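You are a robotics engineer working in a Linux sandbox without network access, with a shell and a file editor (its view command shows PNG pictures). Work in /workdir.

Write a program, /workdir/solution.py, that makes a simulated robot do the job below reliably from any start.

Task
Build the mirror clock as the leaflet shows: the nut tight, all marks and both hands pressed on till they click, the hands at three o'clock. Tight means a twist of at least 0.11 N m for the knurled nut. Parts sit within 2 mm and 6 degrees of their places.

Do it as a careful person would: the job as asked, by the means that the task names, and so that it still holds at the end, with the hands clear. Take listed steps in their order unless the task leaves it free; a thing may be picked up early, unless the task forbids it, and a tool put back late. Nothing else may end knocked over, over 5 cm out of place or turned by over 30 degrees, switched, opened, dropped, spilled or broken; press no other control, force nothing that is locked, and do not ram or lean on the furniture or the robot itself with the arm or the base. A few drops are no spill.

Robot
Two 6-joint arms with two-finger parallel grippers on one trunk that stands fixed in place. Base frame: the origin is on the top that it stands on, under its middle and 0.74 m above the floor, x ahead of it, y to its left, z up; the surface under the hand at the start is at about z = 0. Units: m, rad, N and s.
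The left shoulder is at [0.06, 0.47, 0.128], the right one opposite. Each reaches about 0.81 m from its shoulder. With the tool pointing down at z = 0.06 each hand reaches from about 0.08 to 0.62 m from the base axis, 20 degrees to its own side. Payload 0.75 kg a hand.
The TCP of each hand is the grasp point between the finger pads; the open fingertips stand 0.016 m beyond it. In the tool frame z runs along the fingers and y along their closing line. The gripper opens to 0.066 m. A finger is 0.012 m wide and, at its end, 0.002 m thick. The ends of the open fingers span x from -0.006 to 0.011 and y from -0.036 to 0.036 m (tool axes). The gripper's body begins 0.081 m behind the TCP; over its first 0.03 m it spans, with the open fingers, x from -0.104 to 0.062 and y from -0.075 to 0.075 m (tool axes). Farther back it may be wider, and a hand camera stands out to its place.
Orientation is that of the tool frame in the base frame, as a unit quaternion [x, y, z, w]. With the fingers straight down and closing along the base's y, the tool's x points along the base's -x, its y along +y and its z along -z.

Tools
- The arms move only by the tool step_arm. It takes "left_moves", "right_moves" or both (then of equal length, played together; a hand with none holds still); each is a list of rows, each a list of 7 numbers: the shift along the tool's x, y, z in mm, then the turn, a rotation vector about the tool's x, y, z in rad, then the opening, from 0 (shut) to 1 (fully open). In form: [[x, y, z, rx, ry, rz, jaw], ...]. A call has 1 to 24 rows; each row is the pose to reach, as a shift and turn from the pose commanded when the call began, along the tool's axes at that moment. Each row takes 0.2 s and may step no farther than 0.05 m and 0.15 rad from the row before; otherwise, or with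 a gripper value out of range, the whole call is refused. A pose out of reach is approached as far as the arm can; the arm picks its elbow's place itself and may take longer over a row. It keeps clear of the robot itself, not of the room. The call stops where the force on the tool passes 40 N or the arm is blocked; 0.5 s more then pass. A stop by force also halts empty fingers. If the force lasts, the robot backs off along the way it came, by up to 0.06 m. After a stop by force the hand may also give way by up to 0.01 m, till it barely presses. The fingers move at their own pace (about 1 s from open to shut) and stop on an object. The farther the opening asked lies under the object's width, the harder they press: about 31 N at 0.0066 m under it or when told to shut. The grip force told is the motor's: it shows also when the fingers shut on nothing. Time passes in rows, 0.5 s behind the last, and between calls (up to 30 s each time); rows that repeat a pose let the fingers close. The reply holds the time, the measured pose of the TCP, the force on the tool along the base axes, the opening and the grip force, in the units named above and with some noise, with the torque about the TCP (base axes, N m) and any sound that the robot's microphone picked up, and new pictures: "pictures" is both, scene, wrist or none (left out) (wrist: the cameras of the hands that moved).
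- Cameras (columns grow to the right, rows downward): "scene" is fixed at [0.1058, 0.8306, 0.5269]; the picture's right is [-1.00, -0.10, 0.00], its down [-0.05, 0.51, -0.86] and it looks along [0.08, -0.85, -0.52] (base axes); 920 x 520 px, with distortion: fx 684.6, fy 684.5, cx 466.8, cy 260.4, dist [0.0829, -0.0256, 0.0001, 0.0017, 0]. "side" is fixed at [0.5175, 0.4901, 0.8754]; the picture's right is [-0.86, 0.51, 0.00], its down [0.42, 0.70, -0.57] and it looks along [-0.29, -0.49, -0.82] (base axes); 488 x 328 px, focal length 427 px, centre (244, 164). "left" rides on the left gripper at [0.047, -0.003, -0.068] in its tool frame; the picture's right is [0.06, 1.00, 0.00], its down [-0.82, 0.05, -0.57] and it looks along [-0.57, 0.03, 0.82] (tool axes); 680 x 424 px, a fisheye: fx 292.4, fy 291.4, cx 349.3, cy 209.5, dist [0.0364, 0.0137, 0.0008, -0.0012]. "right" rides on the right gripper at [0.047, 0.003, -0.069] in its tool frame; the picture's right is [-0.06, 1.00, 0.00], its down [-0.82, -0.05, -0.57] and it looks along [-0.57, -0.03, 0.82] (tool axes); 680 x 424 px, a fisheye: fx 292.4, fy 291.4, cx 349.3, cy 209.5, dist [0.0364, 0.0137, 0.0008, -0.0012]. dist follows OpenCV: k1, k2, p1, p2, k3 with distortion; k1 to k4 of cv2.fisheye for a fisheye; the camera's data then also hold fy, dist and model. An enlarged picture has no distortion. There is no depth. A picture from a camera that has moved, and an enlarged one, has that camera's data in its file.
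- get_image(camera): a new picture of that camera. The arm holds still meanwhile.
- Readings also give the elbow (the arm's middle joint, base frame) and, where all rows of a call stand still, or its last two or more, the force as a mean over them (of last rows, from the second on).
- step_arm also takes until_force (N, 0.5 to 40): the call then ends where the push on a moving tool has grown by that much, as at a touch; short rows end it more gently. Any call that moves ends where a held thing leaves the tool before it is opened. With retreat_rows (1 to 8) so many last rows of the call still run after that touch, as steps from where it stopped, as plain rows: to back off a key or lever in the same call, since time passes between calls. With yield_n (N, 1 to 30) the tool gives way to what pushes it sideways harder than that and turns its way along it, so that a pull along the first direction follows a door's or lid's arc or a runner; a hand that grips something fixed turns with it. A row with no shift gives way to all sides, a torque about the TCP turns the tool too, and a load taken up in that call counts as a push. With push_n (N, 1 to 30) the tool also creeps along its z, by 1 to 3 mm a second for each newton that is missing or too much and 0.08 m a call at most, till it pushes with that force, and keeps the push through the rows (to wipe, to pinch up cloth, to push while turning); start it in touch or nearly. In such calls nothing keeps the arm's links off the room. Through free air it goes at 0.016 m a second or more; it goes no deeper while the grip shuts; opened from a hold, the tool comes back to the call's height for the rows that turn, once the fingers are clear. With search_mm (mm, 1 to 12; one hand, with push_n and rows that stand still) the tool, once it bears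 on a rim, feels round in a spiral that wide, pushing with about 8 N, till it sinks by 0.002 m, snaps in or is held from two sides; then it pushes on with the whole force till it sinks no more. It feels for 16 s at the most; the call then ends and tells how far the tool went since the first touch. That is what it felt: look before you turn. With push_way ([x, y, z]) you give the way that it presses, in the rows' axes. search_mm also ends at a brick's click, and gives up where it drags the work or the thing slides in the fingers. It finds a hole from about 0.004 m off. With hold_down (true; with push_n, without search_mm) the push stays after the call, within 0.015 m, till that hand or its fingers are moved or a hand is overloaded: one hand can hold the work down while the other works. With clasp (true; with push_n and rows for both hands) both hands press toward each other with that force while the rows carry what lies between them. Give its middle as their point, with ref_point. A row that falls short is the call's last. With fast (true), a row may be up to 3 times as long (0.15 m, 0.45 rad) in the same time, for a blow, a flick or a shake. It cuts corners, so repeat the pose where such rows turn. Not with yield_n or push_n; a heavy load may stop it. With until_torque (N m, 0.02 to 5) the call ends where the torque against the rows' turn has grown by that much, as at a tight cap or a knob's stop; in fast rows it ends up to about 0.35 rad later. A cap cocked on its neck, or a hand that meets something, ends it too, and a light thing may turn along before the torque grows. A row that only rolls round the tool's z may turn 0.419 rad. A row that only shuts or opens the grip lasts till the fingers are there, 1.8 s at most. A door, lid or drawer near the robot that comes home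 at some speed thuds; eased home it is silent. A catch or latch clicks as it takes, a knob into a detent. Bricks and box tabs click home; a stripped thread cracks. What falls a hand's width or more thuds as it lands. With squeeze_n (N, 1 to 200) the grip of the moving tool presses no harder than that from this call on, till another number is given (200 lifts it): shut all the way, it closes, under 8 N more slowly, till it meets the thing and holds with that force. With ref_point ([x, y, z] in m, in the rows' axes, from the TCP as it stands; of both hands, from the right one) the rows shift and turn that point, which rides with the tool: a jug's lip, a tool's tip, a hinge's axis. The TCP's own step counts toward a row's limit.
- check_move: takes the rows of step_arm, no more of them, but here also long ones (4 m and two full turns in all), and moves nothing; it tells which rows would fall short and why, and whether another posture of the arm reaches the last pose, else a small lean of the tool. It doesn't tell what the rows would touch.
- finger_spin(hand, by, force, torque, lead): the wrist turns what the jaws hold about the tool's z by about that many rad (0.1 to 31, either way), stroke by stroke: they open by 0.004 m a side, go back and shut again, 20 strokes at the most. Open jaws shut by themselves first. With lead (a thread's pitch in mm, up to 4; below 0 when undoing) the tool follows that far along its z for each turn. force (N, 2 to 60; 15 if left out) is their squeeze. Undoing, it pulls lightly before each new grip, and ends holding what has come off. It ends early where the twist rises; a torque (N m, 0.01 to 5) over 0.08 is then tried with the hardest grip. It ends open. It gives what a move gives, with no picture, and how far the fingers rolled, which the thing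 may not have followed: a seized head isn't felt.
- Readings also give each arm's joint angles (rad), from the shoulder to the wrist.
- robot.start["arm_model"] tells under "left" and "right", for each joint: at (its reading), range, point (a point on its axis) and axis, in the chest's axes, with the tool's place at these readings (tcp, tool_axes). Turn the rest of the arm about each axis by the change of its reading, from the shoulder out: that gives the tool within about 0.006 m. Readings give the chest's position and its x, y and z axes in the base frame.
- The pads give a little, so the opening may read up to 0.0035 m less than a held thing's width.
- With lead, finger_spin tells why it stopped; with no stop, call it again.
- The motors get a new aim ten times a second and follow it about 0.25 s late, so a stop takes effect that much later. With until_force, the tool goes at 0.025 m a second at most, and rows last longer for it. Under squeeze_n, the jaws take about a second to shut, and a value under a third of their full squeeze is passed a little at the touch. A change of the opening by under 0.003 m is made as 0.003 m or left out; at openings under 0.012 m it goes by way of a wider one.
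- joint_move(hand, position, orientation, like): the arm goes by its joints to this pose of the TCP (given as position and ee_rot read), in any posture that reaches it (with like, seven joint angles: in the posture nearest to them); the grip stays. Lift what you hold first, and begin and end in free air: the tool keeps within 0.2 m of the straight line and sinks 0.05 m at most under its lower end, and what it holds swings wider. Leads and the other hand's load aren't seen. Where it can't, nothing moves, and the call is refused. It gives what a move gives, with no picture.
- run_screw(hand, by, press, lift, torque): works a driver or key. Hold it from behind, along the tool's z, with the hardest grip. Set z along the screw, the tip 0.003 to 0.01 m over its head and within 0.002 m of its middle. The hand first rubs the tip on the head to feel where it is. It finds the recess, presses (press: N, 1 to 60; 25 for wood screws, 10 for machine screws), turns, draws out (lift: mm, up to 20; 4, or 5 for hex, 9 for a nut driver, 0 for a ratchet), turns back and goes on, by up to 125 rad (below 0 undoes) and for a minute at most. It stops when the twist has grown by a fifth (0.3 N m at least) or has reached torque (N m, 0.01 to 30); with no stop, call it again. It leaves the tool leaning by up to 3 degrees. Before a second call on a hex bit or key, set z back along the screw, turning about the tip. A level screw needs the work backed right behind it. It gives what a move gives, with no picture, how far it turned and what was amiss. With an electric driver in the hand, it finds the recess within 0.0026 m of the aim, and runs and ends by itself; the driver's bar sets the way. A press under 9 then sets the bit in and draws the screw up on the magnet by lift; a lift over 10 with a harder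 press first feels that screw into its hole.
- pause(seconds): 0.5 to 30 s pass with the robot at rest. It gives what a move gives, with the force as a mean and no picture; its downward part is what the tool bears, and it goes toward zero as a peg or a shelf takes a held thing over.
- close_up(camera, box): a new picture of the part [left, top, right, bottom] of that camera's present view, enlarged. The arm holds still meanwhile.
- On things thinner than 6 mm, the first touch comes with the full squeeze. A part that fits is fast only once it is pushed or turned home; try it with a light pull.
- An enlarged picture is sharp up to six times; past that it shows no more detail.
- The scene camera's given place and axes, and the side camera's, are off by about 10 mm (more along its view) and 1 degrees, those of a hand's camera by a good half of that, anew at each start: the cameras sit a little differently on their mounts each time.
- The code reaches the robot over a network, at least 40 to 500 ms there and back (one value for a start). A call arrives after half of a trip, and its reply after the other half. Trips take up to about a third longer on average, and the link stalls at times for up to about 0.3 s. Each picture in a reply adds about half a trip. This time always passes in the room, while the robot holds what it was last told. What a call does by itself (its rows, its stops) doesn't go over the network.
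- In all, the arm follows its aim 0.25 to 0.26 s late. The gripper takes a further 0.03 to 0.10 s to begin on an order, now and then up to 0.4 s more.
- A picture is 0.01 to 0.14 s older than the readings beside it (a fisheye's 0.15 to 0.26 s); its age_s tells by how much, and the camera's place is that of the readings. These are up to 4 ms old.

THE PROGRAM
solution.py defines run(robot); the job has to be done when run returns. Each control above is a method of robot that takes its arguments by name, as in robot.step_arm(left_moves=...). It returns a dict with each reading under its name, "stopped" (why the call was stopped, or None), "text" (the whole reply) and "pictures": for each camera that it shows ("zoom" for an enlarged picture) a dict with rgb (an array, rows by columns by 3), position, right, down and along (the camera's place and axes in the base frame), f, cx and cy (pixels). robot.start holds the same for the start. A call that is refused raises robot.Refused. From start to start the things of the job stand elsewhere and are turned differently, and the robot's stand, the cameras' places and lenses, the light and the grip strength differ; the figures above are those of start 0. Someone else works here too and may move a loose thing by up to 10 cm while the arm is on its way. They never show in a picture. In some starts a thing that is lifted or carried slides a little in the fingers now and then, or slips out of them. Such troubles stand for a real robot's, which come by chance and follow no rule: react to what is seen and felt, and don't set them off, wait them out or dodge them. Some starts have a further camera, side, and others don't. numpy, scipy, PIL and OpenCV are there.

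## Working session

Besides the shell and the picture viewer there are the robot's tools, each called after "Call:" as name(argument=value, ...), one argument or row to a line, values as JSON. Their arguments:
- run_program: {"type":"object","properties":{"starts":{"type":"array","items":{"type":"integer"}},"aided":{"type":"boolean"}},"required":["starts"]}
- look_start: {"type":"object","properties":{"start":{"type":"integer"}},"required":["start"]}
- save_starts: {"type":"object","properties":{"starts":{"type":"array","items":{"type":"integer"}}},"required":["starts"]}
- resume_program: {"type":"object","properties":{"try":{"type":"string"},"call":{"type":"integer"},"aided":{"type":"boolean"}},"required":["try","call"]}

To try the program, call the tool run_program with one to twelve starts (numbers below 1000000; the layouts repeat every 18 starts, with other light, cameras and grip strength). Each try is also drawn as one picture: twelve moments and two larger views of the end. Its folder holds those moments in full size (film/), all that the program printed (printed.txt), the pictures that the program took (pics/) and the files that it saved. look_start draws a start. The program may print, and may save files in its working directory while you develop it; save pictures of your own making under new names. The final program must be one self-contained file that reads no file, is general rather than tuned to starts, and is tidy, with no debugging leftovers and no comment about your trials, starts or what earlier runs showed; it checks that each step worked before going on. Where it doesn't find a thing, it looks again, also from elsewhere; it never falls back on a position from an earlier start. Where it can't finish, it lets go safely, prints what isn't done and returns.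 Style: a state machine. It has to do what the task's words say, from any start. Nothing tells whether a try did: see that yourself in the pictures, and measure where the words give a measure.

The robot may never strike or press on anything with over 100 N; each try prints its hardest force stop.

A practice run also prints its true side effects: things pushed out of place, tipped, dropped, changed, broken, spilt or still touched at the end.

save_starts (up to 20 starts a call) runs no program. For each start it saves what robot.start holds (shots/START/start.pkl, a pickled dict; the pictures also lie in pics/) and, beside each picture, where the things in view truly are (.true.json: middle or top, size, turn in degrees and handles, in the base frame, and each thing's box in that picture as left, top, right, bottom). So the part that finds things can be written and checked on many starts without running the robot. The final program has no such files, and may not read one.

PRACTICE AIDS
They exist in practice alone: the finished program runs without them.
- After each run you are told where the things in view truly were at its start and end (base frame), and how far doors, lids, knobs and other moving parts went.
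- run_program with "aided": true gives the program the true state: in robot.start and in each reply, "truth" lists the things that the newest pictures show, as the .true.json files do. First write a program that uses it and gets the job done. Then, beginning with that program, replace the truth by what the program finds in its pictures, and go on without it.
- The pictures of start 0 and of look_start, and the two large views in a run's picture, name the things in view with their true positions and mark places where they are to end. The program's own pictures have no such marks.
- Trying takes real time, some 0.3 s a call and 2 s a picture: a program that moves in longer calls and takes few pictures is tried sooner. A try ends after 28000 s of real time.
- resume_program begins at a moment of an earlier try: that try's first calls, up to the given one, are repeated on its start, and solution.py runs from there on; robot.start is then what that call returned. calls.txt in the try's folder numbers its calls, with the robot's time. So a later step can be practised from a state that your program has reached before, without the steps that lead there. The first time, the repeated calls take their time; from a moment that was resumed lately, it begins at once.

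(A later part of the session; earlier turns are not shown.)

View /workdir/my/m.jpg

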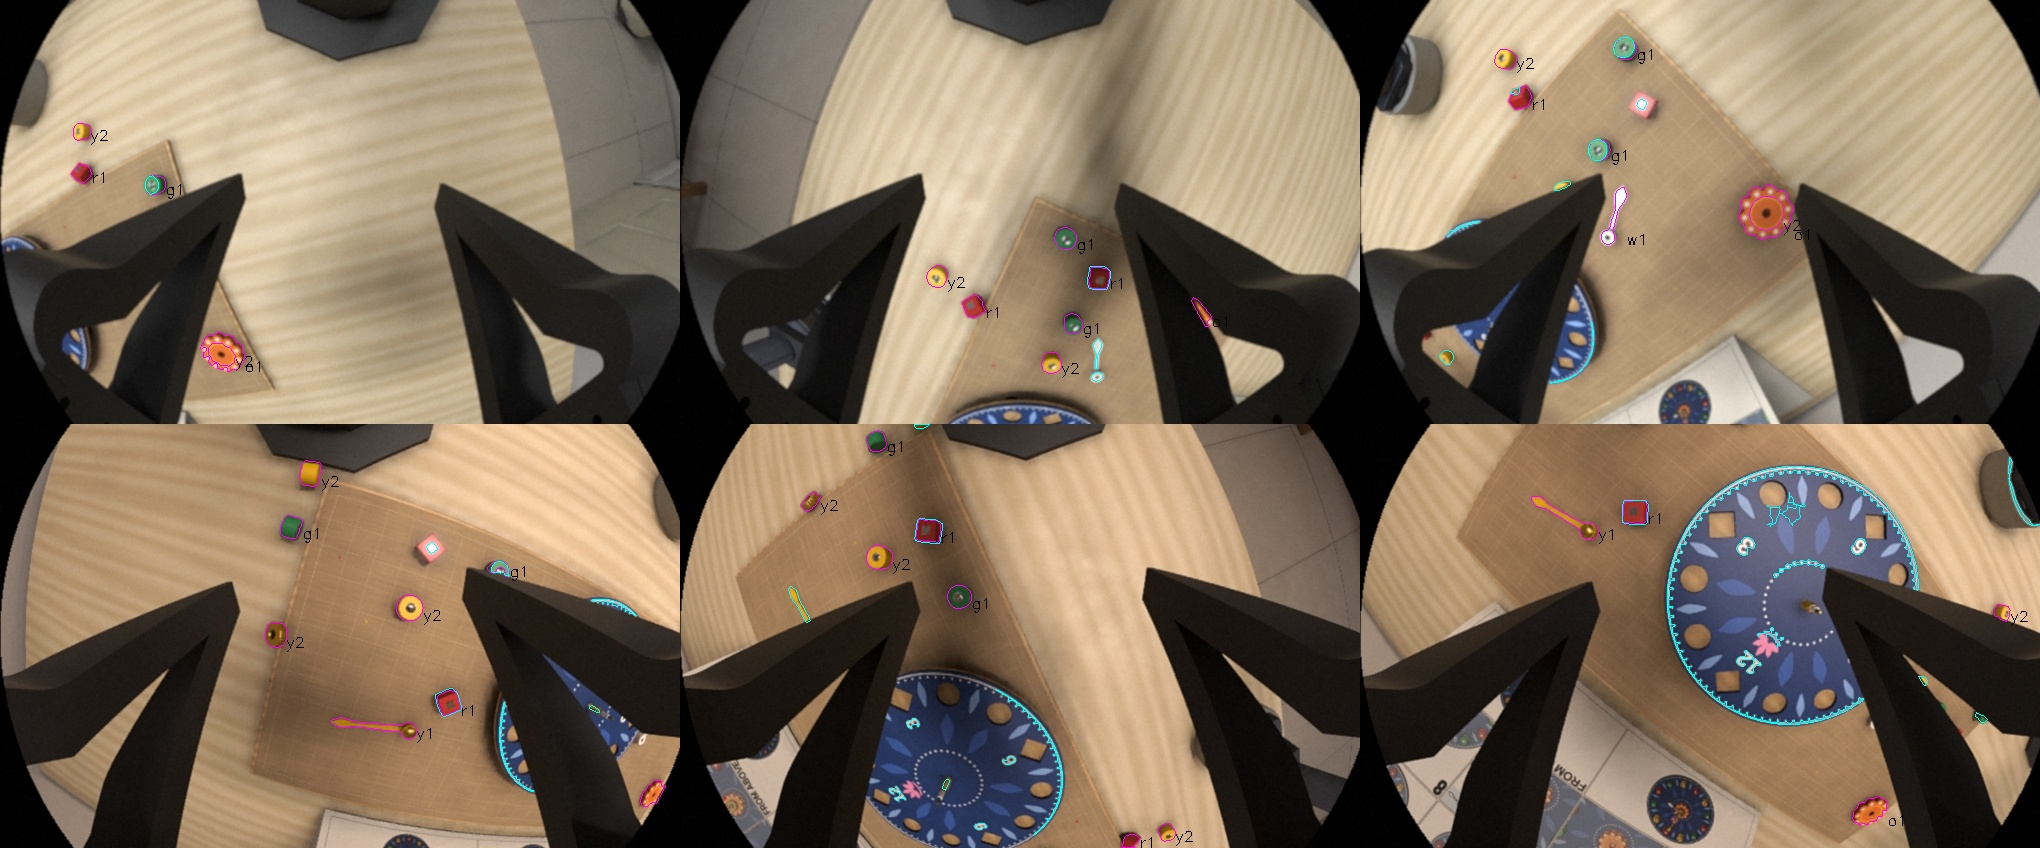

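```bash
cd /workdir && wc -l src/*.py *.py && cat src/a_geometry.py src/b_dial.py
```

```text
   185 src/a_geometry.py
   180 src/b_dial.py
    82 src/c_chain.py
   102 src/d_calibration.py
   161 src/e_arm.py
   253 src/f_parts.py
    61 bundle.py
   116 dev.py
    37 devrobot.py
    33 e1.py
    24 e2.py
    30 e3.py
    39 e4.py
    99 e5.py
    24 exp_arm.py
    21 exp_base.py
    17 mont.py
  1131 solution.py
    16 t1.py
    22 t10.py
    21 t11.py
    16 t12.py
     7 t13.py
    17 t14.py
    15 t15.py
    21 t16.py
     7 t17.py
    21 t18.py
    12 t19.py
    16 t2.py
    15 t20.py
    29 t3.py
    42 t4.py
    10 t5.py
    53 t6.py
    28 t7.py
    25 t8.py
    32 t9.py
    35 xbase.py
  3055 total
import numpy as np
import cv2
from scipy.ndimage import gaussian_filter
from scipy.spatial.transform import Rotation

# ---------------------------------------------------------------- geometry

UP = np.array([0.0, 0.0, 1.0])
DOWN = np.diag([-1.0, 1.0, -1.0])
SMALL = np.repeat([0.001, 0.01], 3)  # a twist's natural units


def rot(vector):
    return cv2.Rodrigues(np.asarray(vector, float).reshape(3, 1))[0]


def rotvec(matrix):
    return Rotation.from_matrix(matrix).as_rotvec()


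def rot_x(a):
    return rot([a, 0, 0])


def rot_y(a):
    return rot([0, a, 0])


def rot_z(a):
    return rot([0, 0, a])


def norm(v):
    return float(np.linalg.norm(v))


def unit(v):
    v = np.asarray(v, float)
    return v / np.maximum(np.linalg.norm(v, axis=-1, keepdims=True), 1e-12)


def wrap(angle, period=2 * np.pi):
    return (angle + period / 2) % period - period / 2


def pose(R=np.eye(3), p=(0, 0, 0)):
    T = np.eye(4)
    T[:3, :3], T[:3, 3] = R, p
    return T


def inv(T):
    return pose(T[:3, :3].T, -T[:3, :3].T @ T[:3, 3])


def apply(T, points):
    return np.asarray(points, float) @ T[:3, :3].T + T[:3, 3]


def twist(x):
    """The pose made of a shift x[:3] and a rotation vector x[3:]."""
    return pose(rot(x[3:6]), x[:3])


def untwist(T):
    return np.r_[T[:3, 3], rotvec(T[:3, :3])]


def turn_between(a, b):
    """The least rotation that takes direction a to direction b."""
    a, b = unit(a), unit(b)
    axis = np.cross(a, b)
    if norm(axis) < 1e-9:
        return np.eye(3) if a @ b > 0 else rot(np.pi * unit(np.cross(a, [0.6, 0.8, 0.01])))
    return rot(unit(axis) * np.arctan2(norm(axis), a @ b))


def tilt_of(T):
    return float(np.arccos(np.clip(T[2, 2], -1, 1)))


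def yaw_of(T):
    R = turn_between(T[:3, 2], UP) @ T[:3, :3]
    return float(np.arctan2(R[1, 0], R[0, 0]))


def ring(radius, z, count, phase=0.0):
    a = phase + np.arange(count) * 2 * np.pi / count
    return np.c_[radius * np.cos(a), radius * np.sin(a), np.full(count, z)]


def fit(misses, leash, x, rounds=4):
    """Robust least squares. Misses count less as they grow past 1; the leash counts in full.

    Both are functions of x, whose entries should be of the order of 1. Gives x, the misses and x's covariance.
    """
    x = np.array(x, float)
    steps = 1e-4 * np.eye(len(x))
    for _ in range(rounds):
        r, s = misses(x), leash(x)
        J = np.array([misses(x + d) - r for d in steps]).T / 1e-4
        K = np.array([leash(x + d) - s for d in steps]).T / 1e-4
        step = np.zeros(len(x))
        for k in range(4):
            left = r + J @ step
            width = max(1.0, 1.5 * float(np.median(np.abs(left)))) if len(r) else 1.0
            w = 1 / (width ** 2 + left ** 2)
            H = J.T @ (w[:, None] * J) + K.T @ K + 1e-9 * np.eye(len(x))
            step = -np.linalg.solve(H, J.T @ (w * r) + K.T @ s)
        x += step
        if np.abs(step).max() < 2e-3:
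            break
    return x, misses(x), np.linalg.inv(H)


def sample(image, pixels):
    """The image's values between pixels."""
    u = np.clip(pixels[..., 0], 0, image.shape[1] - 1.001)
    v = np.clip(pixels[..., 1], 0, image.shape[0] - 1.001)
    x, y = u.astype(int), v.astype(int)
    a, b = u - x, v - y
    if image.ndim == 3:
        a, b = a[..., None], b[..., None]
    return ((image[y, x] * (1 - a) + image[y, x + 1] * a) * (1 - b)
            + (image[y + 1, x] * (1 - a) + image[y + 1, x + 1] * a) * b)


class Picture:
    """A picture with its lens. `read` is the camera's pose as the robot reads it."""

    def __init__(self, data):
        self.rgb = np.ascontiguousarray(data['rgb'])
        self.height, self.width = self.rgb.shape[:2]
        self.f = np.array([data['f'], data.get('fy', data['f'])], float)
        self.c = np.array([data['cx'], data['cy']], float)
        self.fisheye = data.get('model') == 'fisheye'
        self.dist = np.asarray(data.get('dist', np.zeros(5)), float)
        u, _, vt = np.linalg.svd(np.c_[data['right'], data['down'], data['along']])
        self.read = pose(u @ vt, data['position'])

    def project(self, points):
        """Pixels of points given in the camera's frame."""
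        p = np.asarray(points, float)
        k = self.dist
        if self.fisheye:
            r = np.maximum(np.hypot(p[..., 0], p[..., 1]), 1e-12)
            t = np.minimum(np.arctan2(r, p[..., 2]), 1.7)
            s = t * t
            xy = p[..., :2] * (t * (1 + s * (k[0] + s * (k[1] + s * (k[2] + s * k[3])))) / r)[..., None]
        else:
            xy = p[..., :2] / np.maximum(p[..., 2:], 1e-4)
            if k.any():
                x, y = xy[..., 0], xy[..., 1]
                s = np.minimum(x * x + y * y, 1.5)
                g = 1 + s * (k[0] + s * (k[1] + s * k[4]))
                xy = np.stack([x * g + 2 * k[2] * x * y + k[3] * (s + 2 * x * x),
                               y * g + 2 * k[3] * x * y + k[2] * (s + 2 * y * y)], -1)
        return xy * self.f + self.c

    def rays(self, pixels):
        """Unit rays, in the camera's frame, through pixels."""
        xy = (np.asarray(pixels, float).reshape(-1, 2) - self.c) / self.f
        k = self.dist
        if self.fisheye:
            d = np.maximum(np.hypot(xy[:, 0], xy[:, 1]), 1e-12)
            t = d.copy()
            for _ in range(8):
                s = t * t
                t = d / (1 + s * (k[0] + s * (k[1] + s * (k[2] + s * k[3]))))
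            return np.c_[xy * (np.sin(t) / d)[:, None], np.cos(t)]
        if k.any():
            xy = cv2.undistortPoints(xy[:, None], np.eye(3), k)[:, 0]
        return unit(np.c_[xy, np.ones(len(xy))])

    def inside(self, pixels, margin=0.0):
        u, v = pixels[..., 0], pixels[..., 1]
        ok = (u >= margin) & (v >= margin) & (u <= self.width - 1 - margin) & (v <= self.height - 1 - margin)
        if self.fisheye:
            ok &= np.hypot(u - self.c[0], v - self.c[1]) < 1.16 * self.f[0] - margin
        return ok

    def on_plane(self, camera, pixels, z):
        """Where the rays through pixels meet the level z, for a camera at that pose."""
        d = self.rays(pixels) @ camera[:3, :3].T
        return camera[:3, 3] + d * ((z - camera[2, 3]) / np.minimum(d[:, 2], -1e-3))[:, None]


# ---------------------------------------------------------------- the dial
# Dial frame: origin in the middle of its face, x toward 12 o'clock, z up.

DIAL_RADIUS = 0.120
DIAL_Z = 0.036
SOCKET_RING = 0.097
DOTS = np.r_[ring(0.0362, 0, 36), ring(0.1142, 0, 90, np.radians(2))]
LEAVES = ([(np.radians(15 + 30 * k), 0.0846, 0.1106, 0.0038) for k in range(12)]
          + [(np.radians(30 * k), 0.0443, 0.0784, 0.0060) for k in range(12) if k % 3])
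LOTUS_AT = 0.049
FACE_STEP = 0.0004
FACE_SIZE = 681


def socket_pose(hour):
    return pose(rot_z(-hour * np.pi / 6)) @ pose(p=[SOCKET_RING, 0, 0])


def face_pixels(points):
    return np.asarray(points)[..., :2] / FACE_STEP + (FACE_SIZE - 1) / 2


def face_points(pixels):
    xy = (np.asarray(pixels, float) - (FACE_SIZE - 1) / 2) * FACE_STEP
    return np.concatenate([xy, np.zeros(xy.shape[:-1] + (1,))], -1)


def draw_leaves():
    """Small pictures of the printed leaves, each with its middle on the face."""
    patches = []
    for angle, inner, outer, width in LEAVES:
        t = np.linspace(0, 1, 17)
        half = width * np.interp(t, [0, 0.04, 0.4, 0.5, 0.6, 0.96, 1], [0, 0.2, 0.95, 1, 0.95, 0.2, 0])
        along = inner + t * (outer - inner)
        outline = np.r_[np.c_[along, half, 0 * t], np.c_[along, -half, 0 * t][::-1]] @ rot_z(angle).T
        pixels = face_pixels(outline)
        low, high = np.floor(pixels.min(0)).astype(int) - 5, np.ceil(pixels.max(0)).astype(int) + 6
        patch = np.zeros((high - low)[::-1], np.uint8)
        cv2.fillPoly(patch, [np.round((pixels - low) * 16).astype(np.int32)], 255, cv2.LINE_AA, 4)
        patches.append((cv2.GaussianBlur(patch.astype(np.float32), (0, 0), 1.5), low))
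    return patches


LEAF_PATCHES = draw_leaves()
FACE_GRID = face_points(np.stack(np.meshgrid(np.arange(0, FACE_SIZE, 8), np.arange(0, FACE_SIZE, 8)), -1))


def blueness(rgb):
    c = rgb.astype(np.float32)
    return (c[..., 2] - c[..., 0]) / (c[..., 2] + c[..., 0] + 12)


def flatten_face(picture, dial):
    """The face as seen from straight above, for a dial at that pose in the camera's frame."""
    coarse = picture.project(apply(dial, FACE_GRID)).astype(np.float32)
    steps = np.arange(FACE_SIZE, dtype=np.float32) / 8
    maps = cv2.remap(coarse, *np.meshgrid(steps, steps), cv2.INTER_LINEAR, borderMode=cv2.BORDER_REPLICATE)
    return cv2.remap(picture.rgb, maps, None, cv2.INTER_LINEAR), maps


def best_match(image, patch, corner, reach):
    """Where the patch fits best, as a shift from `corner`, and how well."""
    low = np.maximum(np.asarray(corner) - reach, 0)
    high = np.minimum(np.asarray(corner) + patch.shape[::-1] + reach, FACE_SIZE)
    score = cv2.matchTemplate(image[low[1]:high[1], low[0]:high[0]], patch, cv2.TM_CCOEFF_NORMED)
    y, x = np.unravel_index(np.argmax(score), score.shape)
    if not (0 < x < score.shape[1] - 1 and 0 < y < score.shape[0] - 1):
        return np.zeros(2), 0.0
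    fine = [0.5 * (a - c) / min(a - 2 * score[y, x] + c, -1e-6)
            for a, c in ((score[y, x - 1], score[y, x + 1]), (score[y - 1, x], score[y + 1, x]))]
    return low + [x, y] + np.array(fine) - corner, float(score[y, x])


def match_leaves(picture, dial, reach):
    face, _ = flatten_face(picture, dial)
    blue = np.log(face[..., 2].astype(np.float32) + 12)
    tint = cv2.blur(blueness(face), (9, 9))
    model, seen = [], []
    for patch, corner in LEAF_PATCHES:
        shift, score = best_match(blue, patch, corner, int(reach / FACE_STEP))
        middle = corner + (np.array(patch.shape[::-1]) - 1) / 2
        x, y = np.round(middle + shift).astype(int)
        if score > 0.62 and tint[y, x] > 0.03:
            model.append(middle)
            seen.append(middle + shift)
    if not model:
        return np.zeros((0, 3)), np.zeros((0, 2))
    return face_points(model), picture.project(apply(dial, face_points(seen)))


def match_dots(picture, dial, reach):
    face, maps = flatten_face(picture, dial)
    red = cv2.GaussianBlur(face[..., 0].astype(np.float32), (0, 0), 0.7)
    tint = blueness(face)
    x, y = np.meshgrid(np.arange(-5, 6), np.arange(-5, 6))
    patch = np.exp(-(x * x + y * y) / (2 * 2.5 ** 2)).astype(np.float32)
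    rim = np.hypot(x, y) > 4.5
    here = picture.project(apply(dial, DOTS))
    size = [np.linalg.norm(picture.project(apply(dial, DOTS + d)) - here, axis=1)
            for d in (0.001 * unit(DOTS), 0.001 * unit(np.cross(DOTS, UP)))]
    model, seen = [], []
    for k in np.nonzero(picture.inside(here, 4) & (np.minimum(*size) > 0.75))[0]:
        corner = np.round(face_pixels(DOTS[k])).astype(int) - 5
        shift, score = best_match(red, patch, corner, int(reach / FACE_STEP) + 1)
        u, v = np.round(corner + shift).astype(int)
        if score > 0.72 and np.median(tint[v:v + 11, u:u + 11][rim]) > 0.04:
            model.append(DOTS[k])
            seen.append(sample(maps, (corner + 5 + shift)[None])[0])
    return np.array(model).reshape(-1, 3), np.array(seen).reshape(-1, 2)


def solve_pose(picture, start, prior, model, seen, noise):
    """The pose that puts the model's points on the pixels seen, held lightly to `prior`."""
    x, miss, spread = fit(lambda x: (picture.project(apply(start @ twist(x * SMALL), model)) - seen).ravel() / noise,
                          lambda x: untwist(inv(prior) @ start @ twist(x * SMALL)) / np.repeat([0.02, 0.1], 3),
                          np.zeros(6))
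    return start @ twist(x * SMALL), noise * np.linalg.norm(miss.reshape(-1, 2), axis=1), spread * np.outer(SMALL, SMALL)


def fit_dial(picture, guess):
    """The dial's pose in the camera's frame and its covariance, or None."""
    scale = picture.f[0] / 300
    for reaches in ((0.004,), (0.014, 0.005)):
        dial = guess
        for reach in reaches:
            model, seen = match_leaves(picture, dial, reach)
            if len(model) >= 2:
                dial = solve_pose(picture, dial, guess, model, seen, 1.0 * scale)[0]
        leaves = model, seen
        for reach in (0.0028, 0.0016, 0.001):
            model, seen = match_dots(picture, dial, reach)
            if len(model) < 10:
                break
            dial, miss, spread = solve_pose(picture, dial, guess, model, seen, 0.25 * np.sqrt(scale))
        else:
            good = miss < 0.5 * np.sqrt(scale)
            off = np.linalg.norm(picture.project(apply(dial, leaves[0])) - leaves[1], axis=1)
            if good.sum() >= 12 and good.mean() > 0.75 and (off < 2.5 * scale).sum() >= 2:
                return dial, spread, int(good.sum()), float(np.median(miss))
    return None


def dial_stencil(step, scale, yaw):
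    """Plus where the dial's face is blue, minus in its sockets and round it."""
    x, y = np.meshgrid(*[np.arange(-55, 56) * step / scale] * 2)
    radius, angle = np.hypot(x, y), wrap(np.arctan2(y, x) - yaw, np.pi / 6)
    socket = np.hypot(radius * np.cos(angle) - SOCKET_RING, radius * np.sin(angle)) < 0.0115
    return np.select([socket, radius < DIAL_RADIUS, radius < DIAL_RADIUS + 0.02], [-3.0, 1.0, -1.0]).astype(np.float32)


def spot_dial(picture, camera):
    """A rough pose of the dial in the base frame, from its blue face, its sockets and its pink flower; or None."""
    step = 0.003
    xs, ys = np.arange(-0.05, 0.65, step), np.arange(-0.45, 0.45, step)
    grid = np.stack(np.broadcast_arrays(xs[None, :], ys[:, None], DIAL_Z), -1)
    pixels = picture.project(apply(inv(camera), grid))
    top = cv2.remap(picture.rgb, pixels.astype(np.float32), None, cv2.INTER_LINEAR)
    known = picture.inside(pixels, 2) & (top.max(-1) > 20)
    blue = (blueness(top) > 0.15) & known
    vote = blue.astype(np.float32) - 0.7 * (known & ~blue & (top[..., 0] > 1.15 * top[..., 2]))
    best = 0.2, None
    for scale in (0.88, 0.94, 1.0, 1.06, 1.12):
        for yaw in np.radians(np.arange(-15, 15, 3)):
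            stencil = dial_stencil(step, scale, yaw)
            score = cv2.filter2D(vote, -1, stencil / (stencil > 0).sum(), borderType=cv2.BORDER_CONSTANT)
            if score.max() > best[0]:
                best = score.max(), (grid[np.unravel_index(np.argmax(score), score.shape)], scale, yaw)
    if best[1] is None:
        return None
    middle, scale, yaw = best[1]
    middle = camera[:3, 3] + (middle - camera[:3, 3]) / scale
    flower = np.concatenate([ring(r, 0, 8) for r in (0.002, 0.005, 0.008)]) + [LOTUS_AT, 0, 0]
    dials = [pose(rot_z(yaw + k * np.pi / 6), middle) for k in range(12)]
    pixels = picture.project(np.array([apply(inv(camera) @ dial, flower) for dial in dials]))
    c = sample(picture.rgb.astype(np.float32), pixels)
    pink = np.minimum(c[..., 0] - c[..., 1], 2 * (c[..., 2] - c[..., 1]) + 10) / (c[..., 0] + 20)
    pink = (np.maximum(pink - 0.08, 0) * picture.inside(pixels)).mean(1)
    return dials[pink.argmax()] if pink.max() > max(0.012, 2 * np.sort(pink)[-2]) else None
```

```bash
cd /workdir && cat src/c_chain.py src/d_calibration.py src/e_arm.py
```

```text
# ---------------------------------------------------------------- arm kinematics
# Hand frame: origin midway between the fingertips, z up along the fingers, y along their closing line,
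# x away from the camera. Fingers that point straight down have no tilt in it.

JOINTS = [0, 1, 3, 4, 5, 6]
HAND = pose(DOWN, [0.003, 0, 0.016])


class Chain:
    """The six turning joints of one arm, from the robot's own model."""

    def __init__(self, start, side):
        model = start['arm_model'][side]
        chest = pose(np.array(start['chest axes']).T, start['chest position'])
        self.at = np.array(model['at'])[JOINTS]
        self.range = np.array(model['range'])[JOINTS]
        self.points = apply(chest, np.array(model['point'])[JOINTS])
        self.axes = unit(np.array(model['axis'])[JOINTS] @ chest[:3, :3].T)
        u, _, vt = np.linalg.svd(np.array(model['tool_axes']).T)
        self.hand = chest @ pose(u @ vt, model['tcp']) @ HAND
        self.shoulder = self.points[1]
        self.screws = np.zeros((6, 4, 4))
        self.screws[:, :3, :3] = np.cross(np.eye(3), self.axes[:, None])
        self.screws[:, :3, 3] = np.cross(self.points, self.axes)

    def links(self, q):
        """How each link has moved from the model's posture; q may hold many postures."""
        angle = (np.asarray(q) - self.at)[..., None, None]
        moves = np.eye(4) + np.sin(angle) * self.screws + (1 - np.cos(angle)) * (self.screws @ self.screws)
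        for k in range(1, 6):
            moves[..., k, :, :] = moves[..., k - 1, :, :] @ moves[..., k, :, :]
        return moves

    def forward(self, q):
        return self.links(q)[..., 5, :, :] @ self.hand

    def jacobian(self, q):
        moves = self.links(q)
        hand = moves[5] @ self.hand
        axes = np.einsum('kij,kj->ki', moves[:, :3, :3], self.axes)
        points = np.einsum('kij,kj->ki', moves[:, :3, :3], self.points) + moves[:, :3, 3]
        return hand, np.r_[np.cross(axes, hand[:3, 3] - points).T, axes.T]

    def bearing(self, point):
        return float(np.arctan2(point[1] - self.shoulder[1], point[0] - self.shoulder[0]))

    def span(self, point):
        return norm((np.asarray(point) - self.shoulder)[:2])

    def heading(self, hand):
        """The hand's yaw as counted from the direction in which the arm points."""
        return wrap(yaw_of(hand) - self.bearing(hand[:3, 3]))

    def solve(self, goal, q=None):
        """Joint angles that put the hand at the goal, or None."""
        if q is None:
            q = self.at.copy()
            q[0] += self.axes[0, 2] * wrap(self.bearing(goal[:3, 3]) - self.bearing(self.hand[:3, 3]))
            q[5] += self.axes[5, 2] * (self.heading(goal) - self.heading(self.hand))
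        q = np.array(q, float)
        for _ in range(60):
            hand, J = self.jacobian(q)
            miss = np.r_[goal[:3, 3] - hand[:3, 3], rotvec(goal[:3, :3] @ hand[:3, :3].T)]
            if np.abs(miss).max() < 1e-6:
                return q
            step = np.linalg.solve(J.T @ J + 1e-6 * np.eye(6), J.T @ miss)
            q += step * min(1.0, 0.4 / np.abs(step).max())
        return None

    def between(self, a, b, share):
        """The pose that far along an arc round the shoulder from pose a to pose b."""
        def parts(T):
            p = T[:3, 3]
            lean = rot_z(-yaw_of(T)) @ rotvec(turn_between(UP, T[:3, 2]))
            return np.r_[self.bearing(p), self.span(p), p[2], self.heading(T), lean]
        first, last = parts(a), parts(b)
        last[0] = first[0] + wrap(last[0] - first[0])
        bearing, span, z, heading, *lean = first + share * (last - first)
        return pose(rot_z(bearing + heading) @ rot(lean),
                    [self.shoulder[0] + span * np.cos(bearing), self.shoulder[1] + span * np.sin(bearing), z])


# ---------------------------------------------------------------- calibration

def finger_edges(width):
    """Points on the fingers' outlines in the hand frame, the outline's direction there, and a way into the finger."""
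    points, along, inward = [], [], []
    for side in (-1, 1):
        y = side * (width / 2 + 0.0005)
        for first, last, count, into in (
                ([-0.0046, y, 0], [0.0042, y, 0], 6, [0, side, 0]),
                ([0.0057, y, 0.003], [0.0103, y, 0.030], 12, [0, side, 0]),
                ([-0.0065, y + side * 0.0015, 0.004], [-0.0105, y + side * 0.0081, 0.022], 12, [1, 0, 0])):
            points.append(np.linspace(first, last, count))
            along.append(np.tile(unit(np.subtract(last, first)), (count, 1)))
            inward.append(np.tile(into, (count, 1)))
    return np.concatenate(points), np.concatenate(along), np.concatenate(inward)


def outline_pixels(picture, frame, points, along, inward):
    """Pixels of outline points and the outward normals there, for a frame given in the camera's."""
    pixels = picture.project(apply(frame, points))
    normals = unit(picture.project(apply(frame, points + 1e-4 * along)) - pixels)[:, ::-1] * [1, -1]
    into = picture.project(apply(frame, points + 1e-3 * inward)) - pixels
    return pixels, -normals * np.sign((normals * into).sum(1))[:, None]


def fit_mount(picture, nominal, width):
    """The camera's true pose in the hand frame, from the dark fingers in its picture, and its covariance; or None."""
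    light = cv2.GaussianBlur(np.log(picture.rgb.max(2).astype(np.float32) + 10), (0, 0), 0.8)
    points, along, inward = finger_edges(width)
    _, normals = outline_pixels(picture, inv(nominal), points, along, inward)
    steps = np.arange(-0.018, 0.0181, 0.001)
    shifts = np.stack(np.meshgrid(steps, steps[6:-6], steps[::2]), -1).reshape(-1, 3)
    pixels = picture.project(apply(inv(nominal), points - shifts[:, None]))
    contrast = np.clip(sample(light, pixels + 3 * normals) - sample(light, pixels - 3 * normals), -1, 0.7).mean(1)
    x = np.r_[nominal[:3, :3].T @ shifts[contrast.argmax()], 0, 0, 0] / SMALL
    across = np.arange(-6, 6.01, 0.25)
    for _ in range(5):
        pixels, normals = outline_pixels(picture, inv(nominal @ twist(x * SMALL)), points, along, inward)
        profile = np.exp(0.7 * sample(light, pixels[:, None] + across[:, None] * normals[:, None]))
        seen = pixels + across[np.gradient(profile, axis=1).argmax(1), None] * normals
        clear = profile[:, -1] > 1.35 * profile[:, 0]

        def misses(x):
            return ((picture.project(apply(inv(nominal @ twist(x * SMALL)), points)) - seen) * normals).sum(1)[clear] / 0.4
        x, miss, spread = fit(misses, lambda x: x / np.repeat([6, 0.7], 3), x, 2)
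    if (np.abs(miss) < 2).sum() < 32:
        return None
    return nominal @ twist(x * SMALL), (2 * spread + np.diag(np.repeat([0.3, 0.1], 3) ** 2)) * np.outer(SMALL, SMALL)


class Calibration:
    """Finds the dial's place, the joints' zero errors and the cameras' mounts from all views of the dial."""

    ERRORS = np.r_[[0.02] * 3, [0.05] * 3, 0.015]  # usual size of the zero errors and of the shoulder's sag per metre
    KEEP = 40

    def __init__(self, arms):
        self.arms = arms
        self.views = {arm: [] for arm in arms}
        self.x = np.zeros(4 + 13 * len(arms))
        self.rough = self.dial = None

    def begin(self, rough):
        self.rough = self.dial = rough

    def unpack(self, x):
        dial = self.rough @ pose(rot_z(0.01 * x[3]), 0.001 * x[:3])
        own = x[4:].reshape(-1, 13)
        return dial, [(y[:7] * self.ERRORS, arm.seen_mount @ twist(y[7:] * SMALL)) for arm, y in zip(self.arms, own)]

    def misses(self, x):
        dial, own = self.unpack(x)
        result = []
        for arm, (errors, mount) in zip(self.arms, own):
            if self.views[arm]:
                q, read, seen, weight = map(np.array, zip(*self.views[arm]))
                camera = arm.correction(q, errors) @ read @ inv(arm.nominal_mount()) @ mount
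                off = inv(dial) @ camera @ seen
                result.append(np.einsum('kij,kj->ki', weight, np.c_[off[:, :3, 3], rotvec(off[:, :3, :3])]).ravel())
        return np.concatenate(result)

    def leash(self, x):
        result = [x[:4] / [100, 100, 0.5, 30]]
        for arm, y in zip(self.arms, x[4:].reshape(-1, 13)):
            result += [y[:7], np.linalg.solve(np.linalg.cholesky(arm.mount_spread), y[7:] * SMALL)]
        return np.concatenate(result)

    def add(self, arm, picture, seen, spread):
        """Takes in a view of the dial: its pose in the camera's frame, with its covariance."""
        lever = np.eye(6)
        lever[:3, 3:] = np.cross(np.eye(3), inv(seen)[:3, 3])
        spread = 2 * spread + lever @ np.diag(np.repeat([0.0004, 0.0015], 3) ** 2) @ lever.T
        views = self.views[arm]
        views.append((arm.q, picture.read, seen, np.linalg.inv(np.linalg.cholesky(spread))))
        if len(views) > self.KEEP:
            del views[self.KEEP // 4]
        self.x = fit(self.misses, self.leash, self.x, 6)[0]
        self.dial, own = self.unpack(self.x)
        for arm, (errors, mount) in zip(self.arms, own):
            arm.errors, arm.mount = errors, mount


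# ---------------------------------------------------------------- moving an arm

FULL_OPENING = 0.066
ROW_SHIFT, ROW_TURN = 0.045, 0.14
STIFFNESS = np.array([100, 265, 227, 20, 37, 20])  # of the joints, N m per rad


class Trouble(Exception):
    """A step did not work."""


class Arm:
    """One arm. Poses are true poses of the hand frame, except `read` and `command`, which are in the robot's terms."""

    def __init__(self, robot, side):
        self.robot, self.side = robot, side
        self.sign = 1 if side == 'left' else -1
        self.chain = Chain(robot.start, side)
        self.errors = np.zeros(7)
        self.mounts_read = []
        self.take(robot.start)
        self.command, self.opening = self.read, self.width
        self.mount = self.seen_mount = self.nominal_mount()
        self.mount_spread = np.diag(np.repeat([0.006, 0.007], 3) ** 2)
        self.learnt = np.zeros((3, 6))

    def take(self, reply):
        def value(name):
            return np.array(reply[f'{self.side}_{name}'], float)
        self.read = pose(Rotation.from_quat(value('ee_rot')).as_matrix(), value('position')) @ HAND
        self.q = value('joint angles')[JOINTS]
        self.force, self.width = value('ft_force'), float(value('width'))
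        self.stopped, self.text = reply.get('stopped'), reply.get('text', '')
        self.picture = None
        if self.side in (reply.get('pictures') or {}):
            self.picture = Picture(reply['pictures'][self.side])
            if len(self.mounts_read) < 12:
                self.mounts_read.append(untwist(inv(self.read) @ self.picture.read))

    def nominal_mount(self):
        return twist(np.mean(self.mounts_read, 0))

    def joint_errors(self, q, errors):
        span = np.linalg.norm(self.chain.forward(q)[..., :2, 3] - self.chain.shoulder[:2], axis=-1)
        return errors[:6] + errors[6] * (span - 0.4)[..., None] * np.eye(6)[1]

    def correction(self, q, errors):
        """The move that takes a pose as read, in posture q, to the true pose."""
        return self.chain.forward(q + self.joint_errors(q, errors)) @ np.linalg.inv(self.chain.forward(q))

    @property
    def hand(self):
        return self.correction(self.q, self.errors) @ self.read

    def camera(self, picture):
        """The true pose of the camera for a picture just taken."""
        return self.correction(self.q, self.errors) @ picture.read @ inv(self.nominal_mount()) @ self.mount

    def posture(self, goal):
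        """The joint readings at which the hand truly is at the goal, or None where it cannot be."""
        q = self.chain.solve(goal)
        if q is None:
            return None
        q = q - self.joint_errors(q, self.errors)
        return q if (q > self.chain.range[:, 0] + 0.05).all() and (q < self.chain.range[:, 1] - 0.05).all() else None

    def rows(self, commands, openings):
        before = inv(self.command @ inv(HAND))
        return [[*map(float, untwist(before @ T @ inv(HAND)) * [1000, 1000, 1000, 1, 1, 1]), float(opening / FULL_OPENING)]
                for T, opening in zip(commands, openings)]

    def play(self, commands, opening=None, look=False, **options):
        """Sends poses, given in the robot's terms, as rows."""
        self.opening = self.opening if opening is None else opening
        for first in range(0, len(commands), 24):
            part = commands[first:first + 24]
            options[self.side + '_moves'] = self.rows(part, [self.opening] * len(part))
            if look and first + 24 >= len(commands):
                options['pictures'] = 'wrist'
            self.take(self.robot.step_arm(**options))
            self.command = part[-1]
            if self.stopped:
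                break

    def way(self, first, last, shift=ROW_SHIFT):
        """Poses one row apart that lead from one command to another."""
        count = 1
        while True:
            poses = [first] + [self.chain.between(first, last, (k + 1) / count) for k in range(count)]
            steps = np.array([untwist(HAND @ inv(a) @ b @ inv(HAND)) for a, b in zip(poses, poses[1:])])
            need = max(np.linalg.norm(steps[:, :3], axis=1).max() / shift, np.linalg.norm(steps[:, 3:], axis=1).max() / ROW_TURN)
            if need <= 1:
                return poses[1:]
            count = max(count + 1, int(count * need))

    def lag(self, q, way):
        """How far the joints end from their command in posture q, after a slow move in the given directions."""
        span = self.chain.span(self.chain.forward(q)[:3, 3])
        sag = np.array([0, 0.040 * span, 0.008, 0, 0.001, 0])
        friction = np.array([0.0042, 0.025 * span, 0.008, 0.002, 0.003, 0.0055])
        learnt = np.where(way > 0, self.learnt[0], np.where(way < 0, self.learnt[1], self.learnt[:2].mean(0)))
        return sag - way * friction + learnt

    def go(self, goal, opening=None, look=False, via=(), shift=ROW_SHIFT, **options):
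        """Moves by way of the given poses to the goal, to within a few millimetres."""
        commands, before = [self.command], self.q
        for T in [*via, goal]:
            q = self.posture(T)
            if q is None:
                raise Trouble('a pose is out of reach')
            way = np.clip((q - before) / 0.03, -1, 1)
            commands += self.way(commands[-1], self.chain.forward(q - self.lag(q, 0.7 * way)), shift)
            before = q
        self.play(commands[1:] + commands[-1:] * look, opening, look, **options)

    def step_joints(self, change, look=False, rows=2, **options):
        """A small move of the joints, with their friction allowed for."""
        way = np.sign(change) * (np.abs(change) > 0.0004)
        before, now = self.q, self.chain.solve(self.command, self.q)
        expected = self.lag(before + change, way)
        aim = before + change - expected
        aim = np.where(way * (aim - now) < np.abs(change) * np.abs(way), now + change, aim)
        aim = np.where((way == 0) & (np.arange(6) > 2), now, aim)
        poses = list(self.chain.forward(np.linspace(now, aim, rows + 1)[1:]))
        self.play(poses + poses[-1:] * look, look=look, **options)
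        moved = way * (self.q - before) > 0.002
        for k, direction in enumerate((1, -1)):
            self.learnt[k] += 0.4 * (moved & (way == direction)) * np.clip(self.q - aim - expected, -0.006, 0.006)

    def miss(self, goal, hand=None):
        hand = self.hand if hand is None else hand
        return np.r_[goal[:3, 3] - hand[:3, 3], rotvec(goal[:3, :3] @ hand[:3, :3].T)]

    def correct(self, miss, coarse, look=False, **options):
        """One correction. Unless it is coarse, the shoulder and waist stand still and the wrist leans a little."""
        J = self.chain.jacobian(self.q)[1]
        change = np.zeros(6)
        if coarse:
            change = np.linalg.solve(J, miss)
        else:
            free = [2, 3, 4, 5] if abs(miss[2]) > 0.001 else [3, 4, 5]
            weights = np.array([1, 1, 1, 0.003, 0.003, 0.1])
            change[free] = np.linalg.lstsq(weights[:, None] * J[:, free], weights * miss, rcond=None)[0]
        self.step_joints(change, look, rows=max(2, int(norm(miss[:3]) / 0.008) + 1), **options)

    def settle(self, goal, across=0.0008, up=0.0012):
        for attempt in range(5):
            miss = self.miss(goal)
            if norm(miss[:2]) < across and abs(miss[2]) < up and norm(miss[3:]) < 0.03:
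                return
            self.correct(miss, norm(miss[:2]) > 0.004 or norm(miss[3:5]) > 0.025)

    def bear(self, goal, force, rows=3, **options):
        """Keeps the hand over the goal, at the height it has, and bears down with about that force."""
        q = self.posture(pose(goal[:3, :3], [*goal[:2, 3], self.hand[2, 3]]))
        give = -force * self.chain.jacobian(q)[1][2] / STIFFNESS
        aim = q + give - self.lag(q, np.sign(give) * (np.abs(give) > 0.001))
        now = self.chain.solve(self.command, self.q)
        self.play(list(self.chain.forward(np.linspace(now, aim, rows + 1)[1:])), **options)
```

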